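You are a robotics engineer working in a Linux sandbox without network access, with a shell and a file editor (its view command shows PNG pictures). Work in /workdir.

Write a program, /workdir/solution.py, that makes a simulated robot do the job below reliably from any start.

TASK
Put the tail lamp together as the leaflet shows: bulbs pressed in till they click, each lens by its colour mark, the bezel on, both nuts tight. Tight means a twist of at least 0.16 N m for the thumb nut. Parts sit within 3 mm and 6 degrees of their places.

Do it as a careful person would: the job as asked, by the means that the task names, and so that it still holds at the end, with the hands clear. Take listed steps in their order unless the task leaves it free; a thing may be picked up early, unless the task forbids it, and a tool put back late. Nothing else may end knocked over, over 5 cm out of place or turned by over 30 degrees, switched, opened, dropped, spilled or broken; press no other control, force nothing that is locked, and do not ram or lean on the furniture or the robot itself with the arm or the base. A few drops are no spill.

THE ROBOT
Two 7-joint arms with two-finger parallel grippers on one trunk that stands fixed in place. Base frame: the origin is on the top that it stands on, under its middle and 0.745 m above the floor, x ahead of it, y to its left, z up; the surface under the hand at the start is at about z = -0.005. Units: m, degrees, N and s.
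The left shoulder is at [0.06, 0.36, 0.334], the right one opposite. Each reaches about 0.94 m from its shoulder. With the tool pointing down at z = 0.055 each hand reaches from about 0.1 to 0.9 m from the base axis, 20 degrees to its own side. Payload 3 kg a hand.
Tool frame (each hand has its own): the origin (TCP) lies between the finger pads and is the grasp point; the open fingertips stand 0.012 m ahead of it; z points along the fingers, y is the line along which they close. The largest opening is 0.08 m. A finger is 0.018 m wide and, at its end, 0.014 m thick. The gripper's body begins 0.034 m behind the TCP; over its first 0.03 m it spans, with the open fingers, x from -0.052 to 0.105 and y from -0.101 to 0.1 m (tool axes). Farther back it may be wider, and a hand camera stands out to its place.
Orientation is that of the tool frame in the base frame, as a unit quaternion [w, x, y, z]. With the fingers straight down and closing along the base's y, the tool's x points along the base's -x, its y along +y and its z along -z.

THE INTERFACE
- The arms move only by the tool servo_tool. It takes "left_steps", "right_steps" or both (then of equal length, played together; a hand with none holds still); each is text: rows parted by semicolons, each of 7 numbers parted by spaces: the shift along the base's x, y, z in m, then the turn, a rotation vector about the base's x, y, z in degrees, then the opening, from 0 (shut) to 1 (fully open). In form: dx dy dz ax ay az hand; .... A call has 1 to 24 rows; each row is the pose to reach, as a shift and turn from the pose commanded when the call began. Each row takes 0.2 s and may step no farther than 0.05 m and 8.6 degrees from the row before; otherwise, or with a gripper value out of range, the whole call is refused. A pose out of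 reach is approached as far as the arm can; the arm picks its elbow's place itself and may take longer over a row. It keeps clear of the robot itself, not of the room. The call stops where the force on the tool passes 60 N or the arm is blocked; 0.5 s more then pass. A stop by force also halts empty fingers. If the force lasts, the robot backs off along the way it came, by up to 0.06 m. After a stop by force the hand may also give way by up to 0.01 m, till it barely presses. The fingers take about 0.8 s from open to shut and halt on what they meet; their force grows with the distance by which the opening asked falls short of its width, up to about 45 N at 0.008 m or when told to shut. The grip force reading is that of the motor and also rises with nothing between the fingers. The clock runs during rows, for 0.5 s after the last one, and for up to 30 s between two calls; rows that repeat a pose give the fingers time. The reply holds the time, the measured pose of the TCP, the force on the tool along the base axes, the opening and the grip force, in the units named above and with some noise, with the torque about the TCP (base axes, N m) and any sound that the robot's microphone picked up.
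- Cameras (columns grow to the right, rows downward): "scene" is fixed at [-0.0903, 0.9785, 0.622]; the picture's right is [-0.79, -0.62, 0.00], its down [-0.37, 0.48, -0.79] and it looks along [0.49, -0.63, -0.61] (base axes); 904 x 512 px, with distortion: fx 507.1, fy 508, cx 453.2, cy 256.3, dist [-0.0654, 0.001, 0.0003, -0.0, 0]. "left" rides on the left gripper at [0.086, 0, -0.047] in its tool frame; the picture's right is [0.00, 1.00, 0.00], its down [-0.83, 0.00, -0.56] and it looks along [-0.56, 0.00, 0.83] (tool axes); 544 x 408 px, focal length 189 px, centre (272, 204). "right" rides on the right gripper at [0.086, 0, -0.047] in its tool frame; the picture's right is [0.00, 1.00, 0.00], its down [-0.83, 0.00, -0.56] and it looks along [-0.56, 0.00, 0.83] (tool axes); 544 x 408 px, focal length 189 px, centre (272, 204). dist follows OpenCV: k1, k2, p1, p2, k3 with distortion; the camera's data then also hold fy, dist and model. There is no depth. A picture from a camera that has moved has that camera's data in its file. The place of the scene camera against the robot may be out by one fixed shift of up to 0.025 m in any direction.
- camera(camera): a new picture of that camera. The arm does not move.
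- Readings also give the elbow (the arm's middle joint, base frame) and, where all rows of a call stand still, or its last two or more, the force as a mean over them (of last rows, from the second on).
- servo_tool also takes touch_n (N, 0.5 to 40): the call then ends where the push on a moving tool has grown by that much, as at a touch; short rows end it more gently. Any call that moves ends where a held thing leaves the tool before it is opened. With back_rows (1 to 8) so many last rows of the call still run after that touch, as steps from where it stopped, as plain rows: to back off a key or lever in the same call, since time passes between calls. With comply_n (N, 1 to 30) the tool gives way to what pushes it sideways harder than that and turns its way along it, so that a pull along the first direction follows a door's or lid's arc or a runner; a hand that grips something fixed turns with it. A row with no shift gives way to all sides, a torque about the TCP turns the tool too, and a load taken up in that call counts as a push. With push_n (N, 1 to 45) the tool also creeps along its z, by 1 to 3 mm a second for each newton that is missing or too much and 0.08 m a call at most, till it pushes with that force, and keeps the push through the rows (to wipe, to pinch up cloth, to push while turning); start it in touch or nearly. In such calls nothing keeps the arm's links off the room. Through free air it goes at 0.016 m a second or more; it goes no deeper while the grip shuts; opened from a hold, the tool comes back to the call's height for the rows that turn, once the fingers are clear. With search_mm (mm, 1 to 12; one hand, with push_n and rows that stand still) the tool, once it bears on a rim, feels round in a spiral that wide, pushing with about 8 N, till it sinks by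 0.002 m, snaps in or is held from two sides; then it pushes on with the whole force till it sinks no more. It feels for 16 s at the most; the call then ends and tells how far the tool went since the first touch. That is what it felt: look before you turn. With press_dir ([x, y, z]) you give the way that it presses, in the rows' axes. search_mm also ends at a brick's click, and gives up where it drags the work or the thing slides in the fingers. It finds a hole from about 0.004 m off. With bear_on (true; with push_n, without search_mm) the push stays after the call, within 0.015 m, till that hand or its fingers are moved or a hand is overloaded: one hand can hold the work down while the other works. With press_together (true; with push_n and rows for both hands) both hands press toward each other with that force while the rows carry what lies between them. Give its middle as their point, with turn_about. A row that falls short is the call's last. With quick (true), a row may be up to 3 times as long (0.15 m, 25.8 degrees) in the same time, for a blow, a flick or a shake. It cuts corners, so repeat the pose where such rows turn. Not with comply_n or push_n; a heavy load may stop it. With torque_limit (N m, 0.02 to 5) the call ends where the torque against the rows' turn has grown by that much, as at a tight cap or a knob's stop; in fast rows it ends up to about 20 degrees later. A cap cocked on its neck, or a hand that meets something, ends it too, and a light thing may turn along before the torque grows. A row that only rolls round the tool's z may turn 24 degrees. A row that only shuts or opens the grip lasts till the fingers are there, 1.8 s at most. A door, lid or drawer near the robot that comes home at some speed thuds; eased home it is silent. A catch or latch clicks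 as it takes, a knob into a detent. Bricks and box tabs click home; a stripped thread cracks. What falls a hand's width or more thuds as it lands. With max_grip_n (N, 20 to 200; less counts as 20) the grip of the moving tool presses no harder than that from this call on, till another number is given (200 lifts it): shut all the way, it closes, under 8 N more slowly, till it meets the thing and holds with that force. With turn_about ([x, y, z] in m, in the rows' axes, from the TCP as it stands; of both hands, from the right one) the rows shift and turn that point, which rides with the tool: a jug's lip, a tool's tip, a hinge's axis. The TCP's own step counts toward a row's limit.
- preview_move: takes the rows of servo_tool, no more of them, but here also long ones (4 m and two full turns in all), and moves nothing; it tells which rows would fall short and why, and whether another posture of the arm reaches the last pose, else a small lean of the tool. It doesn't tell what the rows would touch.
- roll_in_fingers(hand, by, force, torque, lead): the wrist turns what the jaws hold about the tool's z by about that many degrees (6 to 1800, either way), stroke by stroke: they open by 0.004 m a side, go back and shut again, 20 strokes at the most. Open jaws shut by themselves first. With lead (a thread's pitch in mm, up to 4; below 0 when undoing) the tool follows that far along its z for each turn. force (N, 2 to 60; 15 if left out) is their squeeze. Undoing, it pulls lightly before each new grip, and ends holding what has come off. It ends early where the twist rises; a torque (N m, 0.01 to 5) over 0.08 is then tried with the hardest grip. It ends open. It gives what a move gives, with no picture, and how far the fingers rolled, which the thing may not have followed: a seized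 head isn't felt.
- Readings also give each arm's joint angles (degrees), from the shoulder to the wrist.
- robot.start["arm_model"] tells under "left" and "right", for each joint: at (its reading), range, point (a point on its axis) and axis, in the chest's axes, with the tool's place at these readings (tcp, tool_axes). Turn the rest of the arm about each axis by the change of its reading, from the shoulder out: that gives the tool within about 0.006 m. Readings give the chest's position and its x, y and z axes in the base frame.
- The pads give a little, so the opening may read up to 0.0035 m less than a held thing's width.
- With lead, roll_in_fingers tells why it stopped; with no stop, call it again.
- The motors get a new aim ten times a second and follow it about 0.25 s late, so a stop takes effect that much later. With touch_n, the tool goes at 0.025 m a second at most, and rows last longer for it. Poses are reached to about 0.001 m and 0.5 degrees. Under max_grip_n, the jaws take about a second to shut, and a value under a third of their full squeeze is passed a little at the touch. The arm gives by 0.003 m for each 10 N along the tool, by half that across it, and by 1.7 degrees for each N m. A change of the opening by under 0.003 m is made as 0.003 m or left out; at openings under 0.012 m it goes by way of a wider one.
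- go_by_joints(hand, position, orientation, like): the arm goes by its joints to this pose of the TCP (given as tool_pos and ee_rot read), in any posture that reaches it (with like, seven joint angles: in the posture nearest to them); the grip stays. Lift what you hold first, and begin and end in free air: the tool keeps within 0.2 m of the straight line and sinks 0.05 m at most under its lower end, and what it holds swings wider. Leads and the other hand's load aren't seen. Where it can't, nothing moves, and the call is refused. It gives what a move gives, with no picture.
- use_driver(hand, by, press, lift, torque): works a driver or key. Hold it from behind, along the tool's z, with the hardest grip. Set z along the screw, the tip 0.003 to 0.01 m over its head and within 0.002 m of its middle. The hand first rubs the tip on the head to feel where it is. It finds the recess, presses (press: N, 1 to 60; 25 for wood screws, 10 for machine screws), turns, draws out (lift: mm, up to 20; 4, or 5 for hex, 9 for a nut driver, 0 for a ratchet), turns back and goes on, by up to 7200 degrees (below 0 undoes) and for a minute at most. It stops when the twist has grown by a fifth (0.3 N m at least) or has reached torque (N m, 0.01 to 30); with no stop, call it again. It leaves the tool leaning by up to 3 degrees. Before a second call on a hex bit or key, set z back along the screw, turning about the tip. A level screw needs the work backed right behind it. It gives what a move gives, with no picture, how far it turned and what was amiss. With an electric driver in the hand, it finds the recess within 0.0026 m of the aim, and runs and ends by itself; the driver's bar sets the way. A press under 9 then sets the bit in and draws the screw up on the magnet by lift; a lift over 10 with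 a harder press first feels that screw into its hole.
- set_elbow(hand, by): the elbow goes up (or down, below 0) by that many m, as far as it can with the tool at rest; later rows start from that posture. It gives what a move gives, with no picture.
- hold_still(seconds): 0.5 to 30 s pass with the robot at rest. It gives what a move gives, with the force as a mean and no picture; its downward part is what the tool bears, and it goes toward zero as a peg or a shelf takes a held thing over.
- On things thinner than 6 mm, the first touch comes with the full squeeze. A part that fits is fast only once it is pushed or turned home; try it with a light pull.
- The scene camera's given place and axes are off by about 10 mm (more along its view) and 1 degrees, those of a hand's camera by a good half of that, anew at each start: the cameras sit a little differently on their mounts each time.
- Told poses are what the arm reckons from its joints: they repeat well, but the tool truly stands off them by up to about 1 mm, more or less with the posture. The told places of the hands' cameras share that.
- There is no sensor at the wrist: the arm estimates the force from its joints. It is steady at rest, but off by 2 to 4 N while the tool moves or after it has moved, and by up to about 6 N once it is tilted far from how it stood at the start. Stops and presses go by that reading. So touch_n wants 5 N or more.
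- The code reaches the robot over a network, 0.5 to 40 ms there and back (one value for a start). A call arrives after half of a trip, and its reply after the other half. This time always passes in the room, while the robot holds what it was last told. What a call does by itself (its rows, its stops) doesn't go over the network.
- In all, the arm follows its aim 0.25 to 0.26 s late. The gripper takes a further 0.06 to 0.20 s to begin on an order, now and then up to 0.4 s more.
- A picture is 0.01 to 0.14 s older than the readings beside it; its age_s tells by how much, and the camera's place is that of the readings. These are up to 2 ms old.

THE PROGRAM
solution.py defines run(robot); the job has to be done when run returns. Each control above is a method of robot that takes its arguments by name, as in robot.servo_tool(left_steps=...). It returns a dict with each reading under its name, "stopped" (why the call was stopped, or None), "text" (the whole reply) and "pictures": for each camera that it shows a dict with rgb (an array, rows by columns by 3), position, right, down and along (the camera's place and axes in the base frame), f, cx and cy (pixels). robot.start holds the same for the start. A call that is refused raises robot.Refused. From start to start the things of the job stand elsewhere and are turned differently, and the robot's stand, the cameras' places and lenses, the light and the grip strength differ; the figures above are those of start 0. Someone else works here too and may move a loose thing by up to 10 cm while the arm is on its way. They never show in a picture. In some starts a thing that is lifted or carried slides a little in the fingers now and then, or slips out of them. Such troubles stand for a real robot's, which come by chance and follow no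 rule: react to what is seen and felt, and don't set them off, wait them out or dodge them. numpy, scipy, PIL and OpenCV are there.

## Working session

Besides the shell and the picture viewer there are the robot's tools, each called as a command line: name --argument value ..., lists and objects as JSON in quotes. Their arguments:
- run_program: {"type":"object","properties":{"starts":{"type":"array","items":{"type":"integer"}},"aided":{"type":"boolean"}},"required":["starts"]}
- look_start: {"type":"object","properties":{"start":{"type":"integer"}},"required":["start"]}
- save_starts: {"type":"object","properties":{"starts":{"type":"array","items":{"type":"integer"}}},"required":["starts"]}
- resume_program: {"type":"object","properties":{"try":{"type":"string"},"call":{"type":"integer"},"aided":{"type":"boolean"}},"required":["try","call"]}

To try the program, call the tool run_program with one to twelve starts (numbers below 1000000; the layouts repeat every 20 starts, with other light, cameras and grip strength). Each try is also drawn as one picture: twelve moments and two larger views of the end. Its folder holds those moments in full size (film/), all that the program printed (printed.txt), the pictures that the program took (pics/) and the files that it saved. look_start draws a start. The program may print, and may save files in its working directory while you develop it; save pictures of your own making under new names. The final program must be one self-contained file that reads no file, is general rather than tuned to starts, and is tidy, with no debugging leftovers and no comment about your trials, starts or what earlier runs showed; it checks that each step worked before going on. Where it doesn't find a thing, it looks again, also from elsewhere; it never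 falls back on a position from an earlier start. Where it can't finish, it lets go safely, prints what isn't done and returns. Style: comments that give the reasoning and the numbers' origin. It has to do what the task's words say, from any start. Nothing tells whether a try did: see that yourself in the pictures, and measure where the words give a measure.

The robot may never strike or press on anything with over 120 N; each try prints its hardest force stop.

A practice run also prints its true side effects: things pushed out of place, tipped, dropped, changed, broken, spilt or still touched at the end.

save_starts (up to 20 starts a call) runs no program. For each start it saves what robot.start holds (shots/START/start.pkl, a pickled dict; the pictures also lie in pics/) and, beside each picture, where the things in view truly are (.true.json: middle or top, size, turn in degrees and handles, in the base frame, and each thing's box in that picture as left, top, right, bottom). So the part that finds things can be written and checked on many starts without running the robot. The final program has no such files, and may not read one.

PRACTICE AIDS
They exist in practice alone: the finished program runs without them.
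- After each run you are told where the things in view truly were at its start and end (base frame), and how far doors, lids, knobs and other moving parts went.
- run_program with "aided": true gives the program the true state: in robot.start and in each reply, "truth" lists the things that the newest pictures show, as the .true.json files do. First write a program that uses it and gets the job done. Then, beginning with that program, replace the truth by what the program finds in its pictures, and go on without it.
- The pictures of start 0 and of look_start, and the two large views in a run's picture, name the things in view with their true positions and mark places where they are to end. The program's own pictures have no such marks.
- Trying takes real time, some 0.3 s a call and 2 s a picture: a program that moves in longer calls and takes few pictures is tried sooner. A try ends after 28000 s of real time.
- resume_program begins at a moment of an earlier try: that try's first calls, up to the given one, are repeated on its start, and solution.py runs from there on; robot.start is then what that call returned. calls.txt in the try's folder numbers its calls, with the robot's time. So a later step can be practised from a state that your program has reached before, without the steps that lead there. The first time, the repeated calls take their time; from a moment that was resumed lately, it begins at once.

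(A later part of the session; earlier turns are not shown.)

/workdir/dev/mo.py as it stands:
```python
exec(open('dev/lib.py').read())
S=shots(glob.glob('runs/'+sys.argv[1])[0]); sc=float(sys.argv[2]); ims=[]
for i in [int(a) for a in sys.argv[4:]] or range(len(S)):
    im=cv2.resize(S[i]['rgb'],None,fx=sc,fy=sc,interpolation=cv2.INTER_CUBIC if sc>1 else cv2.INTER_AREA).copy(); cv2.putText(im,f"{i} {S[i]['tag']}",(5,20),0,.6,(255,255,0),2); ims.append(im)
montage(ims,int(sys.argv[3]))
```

run_program --starts '[5]' --aided true

```text
start 5: the program ran to its end; ended at 210 s after 145 calls; force stops 0; side effects: none; picture: runs/016_start5/film.png
truly, at the start (base frame, m): lamp body middle [0.328, 0.159, 0.014], turned -135.0 degrees; orange lens middle [0.461, 0.455, 0.023], turned -96.0 degrees; red lens middle [0.477, 0.624, 0.023], turned -96.0 degrees; white lens middle [0.479, 0.538, 0.023], turned -96.0 degrees; chrome bezel middle [0.343, -0.086, 0.01], turned -2.0 degrees; pearl bulb middle [0.399, 0.661, 0.01], turned 160.0 degrees; pearl bulb middle [0.366, 0.555, 0.01], turned -10.0 degrees; pearl bulb middle [0.371, 0.514, 0.02], turned -96.0 degrees; thumb nut middle [0.365, 0.451, 0.008], turned -96.0 degrees; thumb nut middle [0.321, -0.16, 0.008], turned -92.0 degrees; tail lamp leaflet middle [0.637, 0.154, 0.128], turned -94.0 degrees; black parts tray middle [0.429, 0.543, 0.002], turned -96.0 degrees; black parts tray middle [0.342, -0.116, 0.002], turned -92.0 degrees
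truly, at the end (base frame, m): lamp body middle [0.327, 0.159, 0.014], turned -134.0 degrees; orange lens middle [0.461, 0.455, 0.023], turned -96.0 degrees; red lens middle [0.477, 0.624, 0.023], turned -96.0 degrees; white lens middle [0.479, 0.538, 0.023], turned -96.0 degrees; chrome bezel middle [0.343, -0.086, 0.01], turned -2.0 degrees; pearl bulb middle [0.399, 0.661, 0.01], turned 158.0 degrees; pearl bulb middle [0.389, 0.137, 0.018], turned -70.0 degrees; pearl bulb middle [0.366, 0.199, 0.032], turned 149.0 degrees; thumb nut middle [0.365, 0.451, 0.008], turned -96.0 degrees; thumb nut middle [0.321, -0.16, 0.008], turned -92.0 degrees; black parts tray middle [0.342, -0.116, 0.002], turned -92.0 degrees; tail lamp leaflet middle [0.637, 0.154, 0.128], turned -94.0 degrees; shallow basket middle [0.313, -0.35, 0.02], turned -6.0 degrees; red t-shirt middle [0.31, -0.363, 0.024], its own corners (two of the hem, then the upper outer ends) [[0.331, -0.376, 0.001], [0.303, -0.359, 0.052], [0.211, -0.352, 0.0], [0.406, -0.369, 0.0]], the middle of its top edge [0.227, -0.268, 0.003], 23% lying open
calls 145 shots 35 cpu 28
```

```bash
cd /workdir && cat > dev/lg.sh <<'E'
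#!/bin/bash
# lg.sh RUN from to : compact log
awk -v a=$2 -v b=$3 '/^#/{n=substr($1,2)+0} n>=a&&n<=b' /workdir/runs/$1/log.txt | sed -e 's/ like=\[[^]]*\]//' -e 's/ positi=\[[^]]*\]//' -e 's/left_s=\|right_=//' -e 's/ t[0-9.]* / /' -e 's/stopped in row/STOP/' -e 's/ (left hand): the force on the tool//' -e 's/servo //' | cut -c1-${4:-200}
E
chmod +x dev/lg.sh; dev/lg.sh 016_start5 38 112 260
```

```text
#39 shot 8
  held 0.83 [0.4 0.4 4.9] [-0.3 -0.7]
    truth pearl bulb [0.368, 0.199, 0.102] err [-0.3 -1.5 -0.3] tilt 0 1.1 yaw 150.0 -114.2
  body 0.75 [ 1.   0.8 -0.3 -0.  -0.  -0. ]
    truth lamp body [0.328, 0.159, 0.014] err [ 1.4 -0.4  0.4] tilt 0 0.0 yaw -135.0 -134.6
#40 l 6x[0.0006 0.0008 -0.0507 0.3 0.81 -0 0] -> [0.3677 0.1984 0.0642] F[0.8 -0.1 1.3] Tz-0.12 g0.0235/32.7 q[41 7 -11 164 8 10 -113]  
#42 shot 9
  held 0.88 [0.6 0.  4.7] [-1.4 -0.4]
    truth pearl bulb [0.368, 0.2, 0.052] err [ 0.1 -1.  -0.3] tilt 1 1.1 yaw 150.0 -114.3
  body 0.77 [-0.5 -0.1 -0.6  0.  -0.1 -0.1]
    truth lamp body [0.328, 0.159, 0.014] err [ 0.9 -0.5 -0.1] tilt 0 0.1 yaw -135.0 -134.7
#43 l 1x[-0.0004 -0.0004 -0.0007 -0.93 0.59 0.01 0] -> [0.3673 0.1975 0.0638] F[1.5 0.0 1.3] Tz-0.19 g0.0235/32.5 q[39 7 -8 164 13 10 -117]  
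#45 shot 10
#46 l 8x[0 0 -0.024 0 0 0 0] touch_=6 -> [0.368 0.1984 0.0544] F[0.5 -0.2 0.3] Tz-0.17 g0.0235/31.5 q[41 10 -9 163 19 9 -121] STOP 5 changed  
  short 10.7 off [0.2 0.4]
#48 shot 11
#49 l 3x[0 0 0 0 0 0 0] push_n=8 search=3 -> [0.3656 0.1984 0.0439] F[0.6 -0.9 2.4] Tz-0.04 g0.0235/31.7 q[38 12 -5 163 22 6 -123] STOP 3 (left hand): it sank and bears again, or is the left tool went since the first touch: [-0.0022, 0.0003, -0.0014] heard: sn
  short 0.2 off [-2.2  0.4]
#51 shot 12
#52 l 1x[0 0 0 0 0 0 0.42] max_gr=200 -> [0.3656 0.1984 0.0438] F[0.3 -0.2 1.0] Tz-0.03 g0.0334/0.2 q[38 12 -5 163 22 6 -123]  
#53 l 4x[0 0 0.0711 0 0 0 0.42] -> [0.3657 0.199 0.115] F[0.9 -0.7 0.3] Tz-0.2 g0.0334/0.1 q[43 -6 -16 166 -2 20 -106]  
#55 shot 13
  body 0.71 [-0.4  0.6  0.2  0.  -0.   0.6]
    truth pearl bulb [0.366, 0.199, 0.032] err [ 1.4  0.3 -0.8] tilt 0 0.1 yaw 149.0 -134.1
== bulb
  grasp 2.7 [  0.358  33.186 -16.781]
  grasp -4.8 [ 0.455 40.465 91.401]
  grasp 2.7 [  0.358  33.186 -16.781]
#56 l 1x[-0.0095 0.005 0.01 0.93 -0.73 0 0.42] -> [0.3567 0.2035 0.1252] F[0.0 -0.7 0.4] Tz-0.16 g0.0334/0.2 q[41 -10 -15 168 -6 21 -102]  
#57 go_by l -> [0.3403 0.5432 0.1253] F[0.9 -0.7 1.0] Tz-0.1 g0.0334/0.1 q[-48 -10 17 168 8 22 -23]  
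#58 l 1x[0.0195 0.0128 -0.01 0 0 0 0.42] -> [0.36 0.5561 0.1144] F[0.7 -1.0 0.9] Tz-0.12 g0.0334/0.1 q[-50 -4 18 164 4 20 -20]  
#60 shot 14
  follow 0.95 [-1.7 -1.5 -0. ]
  grasp 4.5 [  0.356  33.126 -18.774]
#61 l 1x[-0.0017 -0.0015 0 -0 0 -2.05 0.42] -> [0.3585 0.5548 0.1147] F[1.3 -0.4 1.8] Tz-0.11 g0.0334/0.0 q[-50 -4 17 164 4 20 -22]  
#62 l 1x[0 0 0 0 0 0 0.51] max_gr=200 -> [0.3585 0.5548 0.1147] F[1.3 -0.5 1.7] Tz-0.12 g0.0405/0.0 q[-50 -4 17 164 4 20 -22]  
#63 l 24x[0 0 -0.0699 0 0 0 0.51] touch_=6 -> [0.3576 0.5545 0.0448] F[-0.1 -1.0 1.2] Tz-0.04 g0.0405/0.0 q[-45 12 8 162 -14 6 -9]  
#65 shot 15
  follow 0.86 [ 0.2  0.3 -0. ]
    truth pearl bulb [0.365, 0.553, 0.01] err [ 1.  -0.1  0.5] tilt 78 78.0 yaw -51.0 165.1
#66 l 1x[0.0002 0.0003 0 -0 0 -0 0.51] -> [0.3585 0.5551 0.0448] F[0.1 -0.7 1.2] Tz-0.14 g0.0405/0.1 q[-45 12 8 162 -14 6 -9]  
#67 l 10x[0 0 -0.029 0 0 0 0.51] touch_=6 -> [0.3584 0.5549 0.0214] F[1.2 -0.5 2.6] Tz-0.11 g0.0407/0.6 q[-40 18 3 160 -17 2 -6] STOP 10 changed 
the fingers met something beside the bulb
#68 l 5x[0 0 0.0936 0 0 0 0.51] -> [0.3587 0.5542 0.1149] F[-0.4 0.0 0.2] Tz-0.1 g0.0405/0.1 q[-50 -4 18 164 4 20 -22]  
#69 l 1x[-0.018 -0.0117 0.01 0 -0 -0 0.51] -> [0.3405 0.5431 0.1251] F[-0.6 0.6 1.0] Tz-0.07 g0.0405/0.1 q[-48 -10 17 168 8 22 -25]  
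#70 go_by l -> [0.2497 0.6891 0.24] F[1.4 0.4 1.2] Tz-0.11 g0.0405/0.1 q[-64 -7 4 138 0 74 0]  
#72 shot 16
#73 go_by l -> [0.4044 0.5204 0.2401] F[0.3 0.7 0.2] Tz-0.03 g0.0405/0.0 q[-27 -7 2 138 0 74 0]  
#75 shot 17
#76 go_by l -> [0.4046 0.2991 0.24] F[-0.4 1.7 -0.3] Tz0.06 g0.0405/0.1 q[9 -8 2 140 0 78 0]  
#78 shot 18
#79 go_by l -> [0.3285 0.0909 0.2398] F[0.7 0.6 0.1] Tz-0.08 g0.0405/0.1 q[42 -6 3 138 0 74 0]  
#81 shot 19
#82 go_by l -> [0.3319 -0.1527 0.2402] F[0.6 0.9 0.3] Tz-0.22 g0.0405/0.2 q[65 26 -3 93 1 86 -1]  
#84 shot 20
#85 go_by l -> [0.2849 0.0925 0.2396] F[0.8 -0.7 0.4] Tz-0.15 g0.0405/0.0 q[47 -28 3 161 2 46 78]  
#87 shot 21
marks [4.64 4.64 4.67 4.72 4.67 4.72 4.74 4.19 4.35 5.5  5.01 6.72] support 0.55
  sight white lens [(0.79, [0.4807, 0.5377, 0.0237], 0)]
  sight red lens [(0.65, [0.4784, 0.6235, 0.0237], 0), (0.37, [0.245, -0.3944, 0.0195], 95)]
  sight orange lens [(0.7, [0.462, 0.4538, 0.0237], 0)]
  sight bezel [(0.67, [0.3433, -0.0864, 0.0107], 0)]
  sight thumb nut [(0.78, [0.3659, 0.45, 0.0087], 0), (0.75, [0.3209, -0.1608, 0.0087], 0)]
  sight bulb [(0.87, [0.3593, 0.5536, 0.0122], 78), (0.74, [0.4058, 0.6553, 0.0122], 78), (0.49, [0.0258, 0.2811, 0.0082], 78)]
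  sight ring [(0.69, [0.3718, 0.5128, 0.0097], 0), (0.66, [0.3783, 0.5777, 0.0097], 0), (0.54, [0.3841, 0.642, 0.0097], 0)]
== bulb
  grasp -1.0 [  0.356  32.9   -30.138]
  grasp -4.8 [ 0.455 40.493 91.147]
  grasp -1.0 [  0.356  32.9   -30.138]
#88 go_by l -> [0.341 0.5421 0.1251] F[0.5 0.3 2.0] Tz-0.14 g0.0405/0.0 q[-50 -10 19 168 9 21 -36]  
#89 l 1x[0.018 0.0116 -0.01 0 0 -0 0.51] -> [0.3598 0.5534 0.1142] F[-0.3 0.0 1.6] Tz-0.04 g0.0405/0.2 q[-52 -4 20 164 4 20 -33]  
#91 shot 22
  follow 0.88 [-1.1  1.  -0. ]
  grasp 0.2 [  0.356  33.135 -30.319]
#92 l 1x[-0.0011 0.001 0 0 0 0.05 0.51] -> [0.3586 0.5544 0.1147] F[0.2 0.2 1.9] Tz-0.03 g0.0405/0.0 q[-52 -4 20 164 4 20 -33]  
#93 l 1x[0 0 0 0 0 0 0.39] max_gr=200 -> [0.3586 0.5544 0.1147] F[0.3 0.2 1.8] Tz-0.06 g0.0315/0.0 q[-52 -4 20 164 4 20 -33]  
#94 l 24x[0 0 -0.0699 0 0 0 0.39] touch_=6 -> [0.3582 0.5544 0.0452] F[0.3 -0.3 0.8] Tz-0.09 g0.0315/0.1 q[-46 12 9 162 -19 6 -17]  
#96 shot 23
  follow 0.54 [-0.1 -0.1  0. ]
    truth pearl bulb [0.366, 0.553, 0.01] err [-0.9 -1.9  0.6] tilt 78 78.0 yaw -51.0 154.4
#97 l 1x[-0.0001 -0.0001 0 -0 -0 0 0.39] -> [0.3581 0.5544 0.0451] F[0.3 -0.3 0.7] Tz-0.11 g0.0315/0.1 q[-46 12 8 162 -19 6 -16]  
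#98 l 10x[0 0 -0.0289 0 0 0 0.39] touch_=6 -> [0.358 0.5545 0.0216] F[1.0 -0.4 2.1] Tz-0.15 g0.0315/0.0 q[-40 18 2 160 -23 2 -14] STOP 10 changed 
the fingers met something beside the bulb
#99 l 5x[0 0 0.0934 0 0 0 0.39] -> [0.3582 0.5544 0.1153] F[-0.2 1.5 0.4] Tz-0.1 g0.0315/0.0 q[-53 -4 21 164 5 20 -34]  
#100 l 1x[-0.0175 -0.0114 0.01 0 -0 0 0.39] -> [0.3404 0.5429 0.1243] F[-0.1 1.3 0.7] Tz-0.23 g0.0315/0.1 q[-51 -10 20 168 10 22 -37]  
#101 go_by l -> [0.2495 0.6891 0.2402] F[0.3 -0.2 0.2] Tz-0.14 g0.0315/0.1 q[-68 -7 8 138 1 73 -1]  
#103 shot 24
#104 go_by l -> [0.4047 0.52 0.2401] F[-0.3 1.0 0.1] Tz0.0 g0.0315/0.1 q[-26 -7 1 138 0 74 0]  
#106 shot 25
#107 go_by l -> [0.4048 0.2988 0.2401] F[-0.2 0.3 0.1] Tz0.01 g0.0315/0.0 q[10 -8 0 140 0 78 0]  
#109 shot 26
#110 go_by l -> [0.3282 0.091 0.24] F[1.4 0.7 -0.2] Tz-0.12 g0.0315/0.0 q[42 -7 3 138 0 73 0]  
#112 shot 27
```

```bash
cd /workdir && dev/lg.sh 016_start5 126 150 260; python dev/mo.py '016_start5' 1 3 30 31 32 33 34
```

```text
#127 shot 31
  follow 0.84 [ 0.1 -0.1 -0. ]
    truth pearl bulb [0.366, 0.553, 0.01] err [-0.2 -0.9  0.5] tilt 78 78.0 yaw -51.0 161.4
#128 l 1x[0.0001 -0.0001 0 -0 0 -0 0.39] -> [0.3583 0.5544 0.0456] F[-0.3 -1.1 2.0] Tz-0.01 g0.0315/0.0 q[-46 12 9 162 -18 7 -10]  
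#129 l 10x[0 0 -0.029 0 0 0 0.39] touch_=6 -> [0.3583 0.5548 0.0158] F[0.0 0.5 1.3] Tz-0.07 g0.0315/0.2 q[-39 19 1 159 -22 2 -7]  
#130 l 1x[0 0 0 0 0 0 0] max_gr=30 -> [0.3583 0.5548 0.0158] F[0.0 0.5 1.5] Tz-0.08 g0.0253/31.9 q[-39 19 1 159 -22 2 -7]  
#131 l 5x[0 0 0.0988 0 0 0 0] -> [0.358 0.5542 0.1148] F[0.3 0.7 1.7] Tz-0.17 g0.0253/32.2 q[-52 -4 20 164 4 20 -26]  
#132 l 1x[-0.0178 -0.0116 0.01 0 0 -0 0] -> [0.3412 0.5429 0.1249] F[0.6 -0.8 0.8] Tz-0.18 g0.0253/31.7 q[-50 -10 19 168 8 22 -28]  
#133 go_by l -> [0.3599 0.0498 0.2431] F[0.8 0.4 1.1] Tz-0.11 g0.0251/31.4 q[44 -12 2 147 0 46 -15]  
#135 shot 32
#136 r 1x[0 0 0 0 0 0 0.35] max_gr=200 -> [0.3664 -0.6171 0.3197] F[0.0 -0.7 0.3] Tz0.06 g0.0282/0.0 q[-39 -25 -1 146 -1 59 0]  
#137 go_by r -> [0.3597 -0.0323 0.2221] F[1.0 3.1 1.7] Tz0.38 g0.0282/0.0 q[17 12 4 156 112 97 -80]  
#138 r 12x[0 0.0587 0.0125 0 0 0 0.35] touch_=8 -> [0.3604 0.0266 0.2355] F[1.4 1.6 3.2] Tz0.62 g0.0282/0.0 q[21 12 9 153 122 92 -78]  
#140 shot 33
#141 r 1x[0 0 0 0 0 0 0] max_gr=25 -> [0.3605 0.0263 0.2362] F[0.4 0.7 6.1] Tz0.56 g0.018/24.6 q[21 12 9 153 122 92 -78]  
#143 shot 34
#144 l 1x[0 0 0 0 0 0 0.51] max_gr=200 -> [0.3623 0.0523 0.2419] F[10.4 6.5 -4.8] Tz-0.02 g0.0392/0.1 q[44 -12 1 147 0 46 -15]  
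#145 l 11x[0.0001 0.0019 -0.0032 -76.24 -19.6 -24.21 0.51] -> [0.359 0.0503 0.243] F[0.9 0.4 1.5] Tz-0.11 g0.0409/0.2 q[52 -18 -8 158 21 25 -40] STOP 3 (right hand): the held thing left the tool; heard: thud
the left hand was held up on its way
the left hand was held up on its way
```

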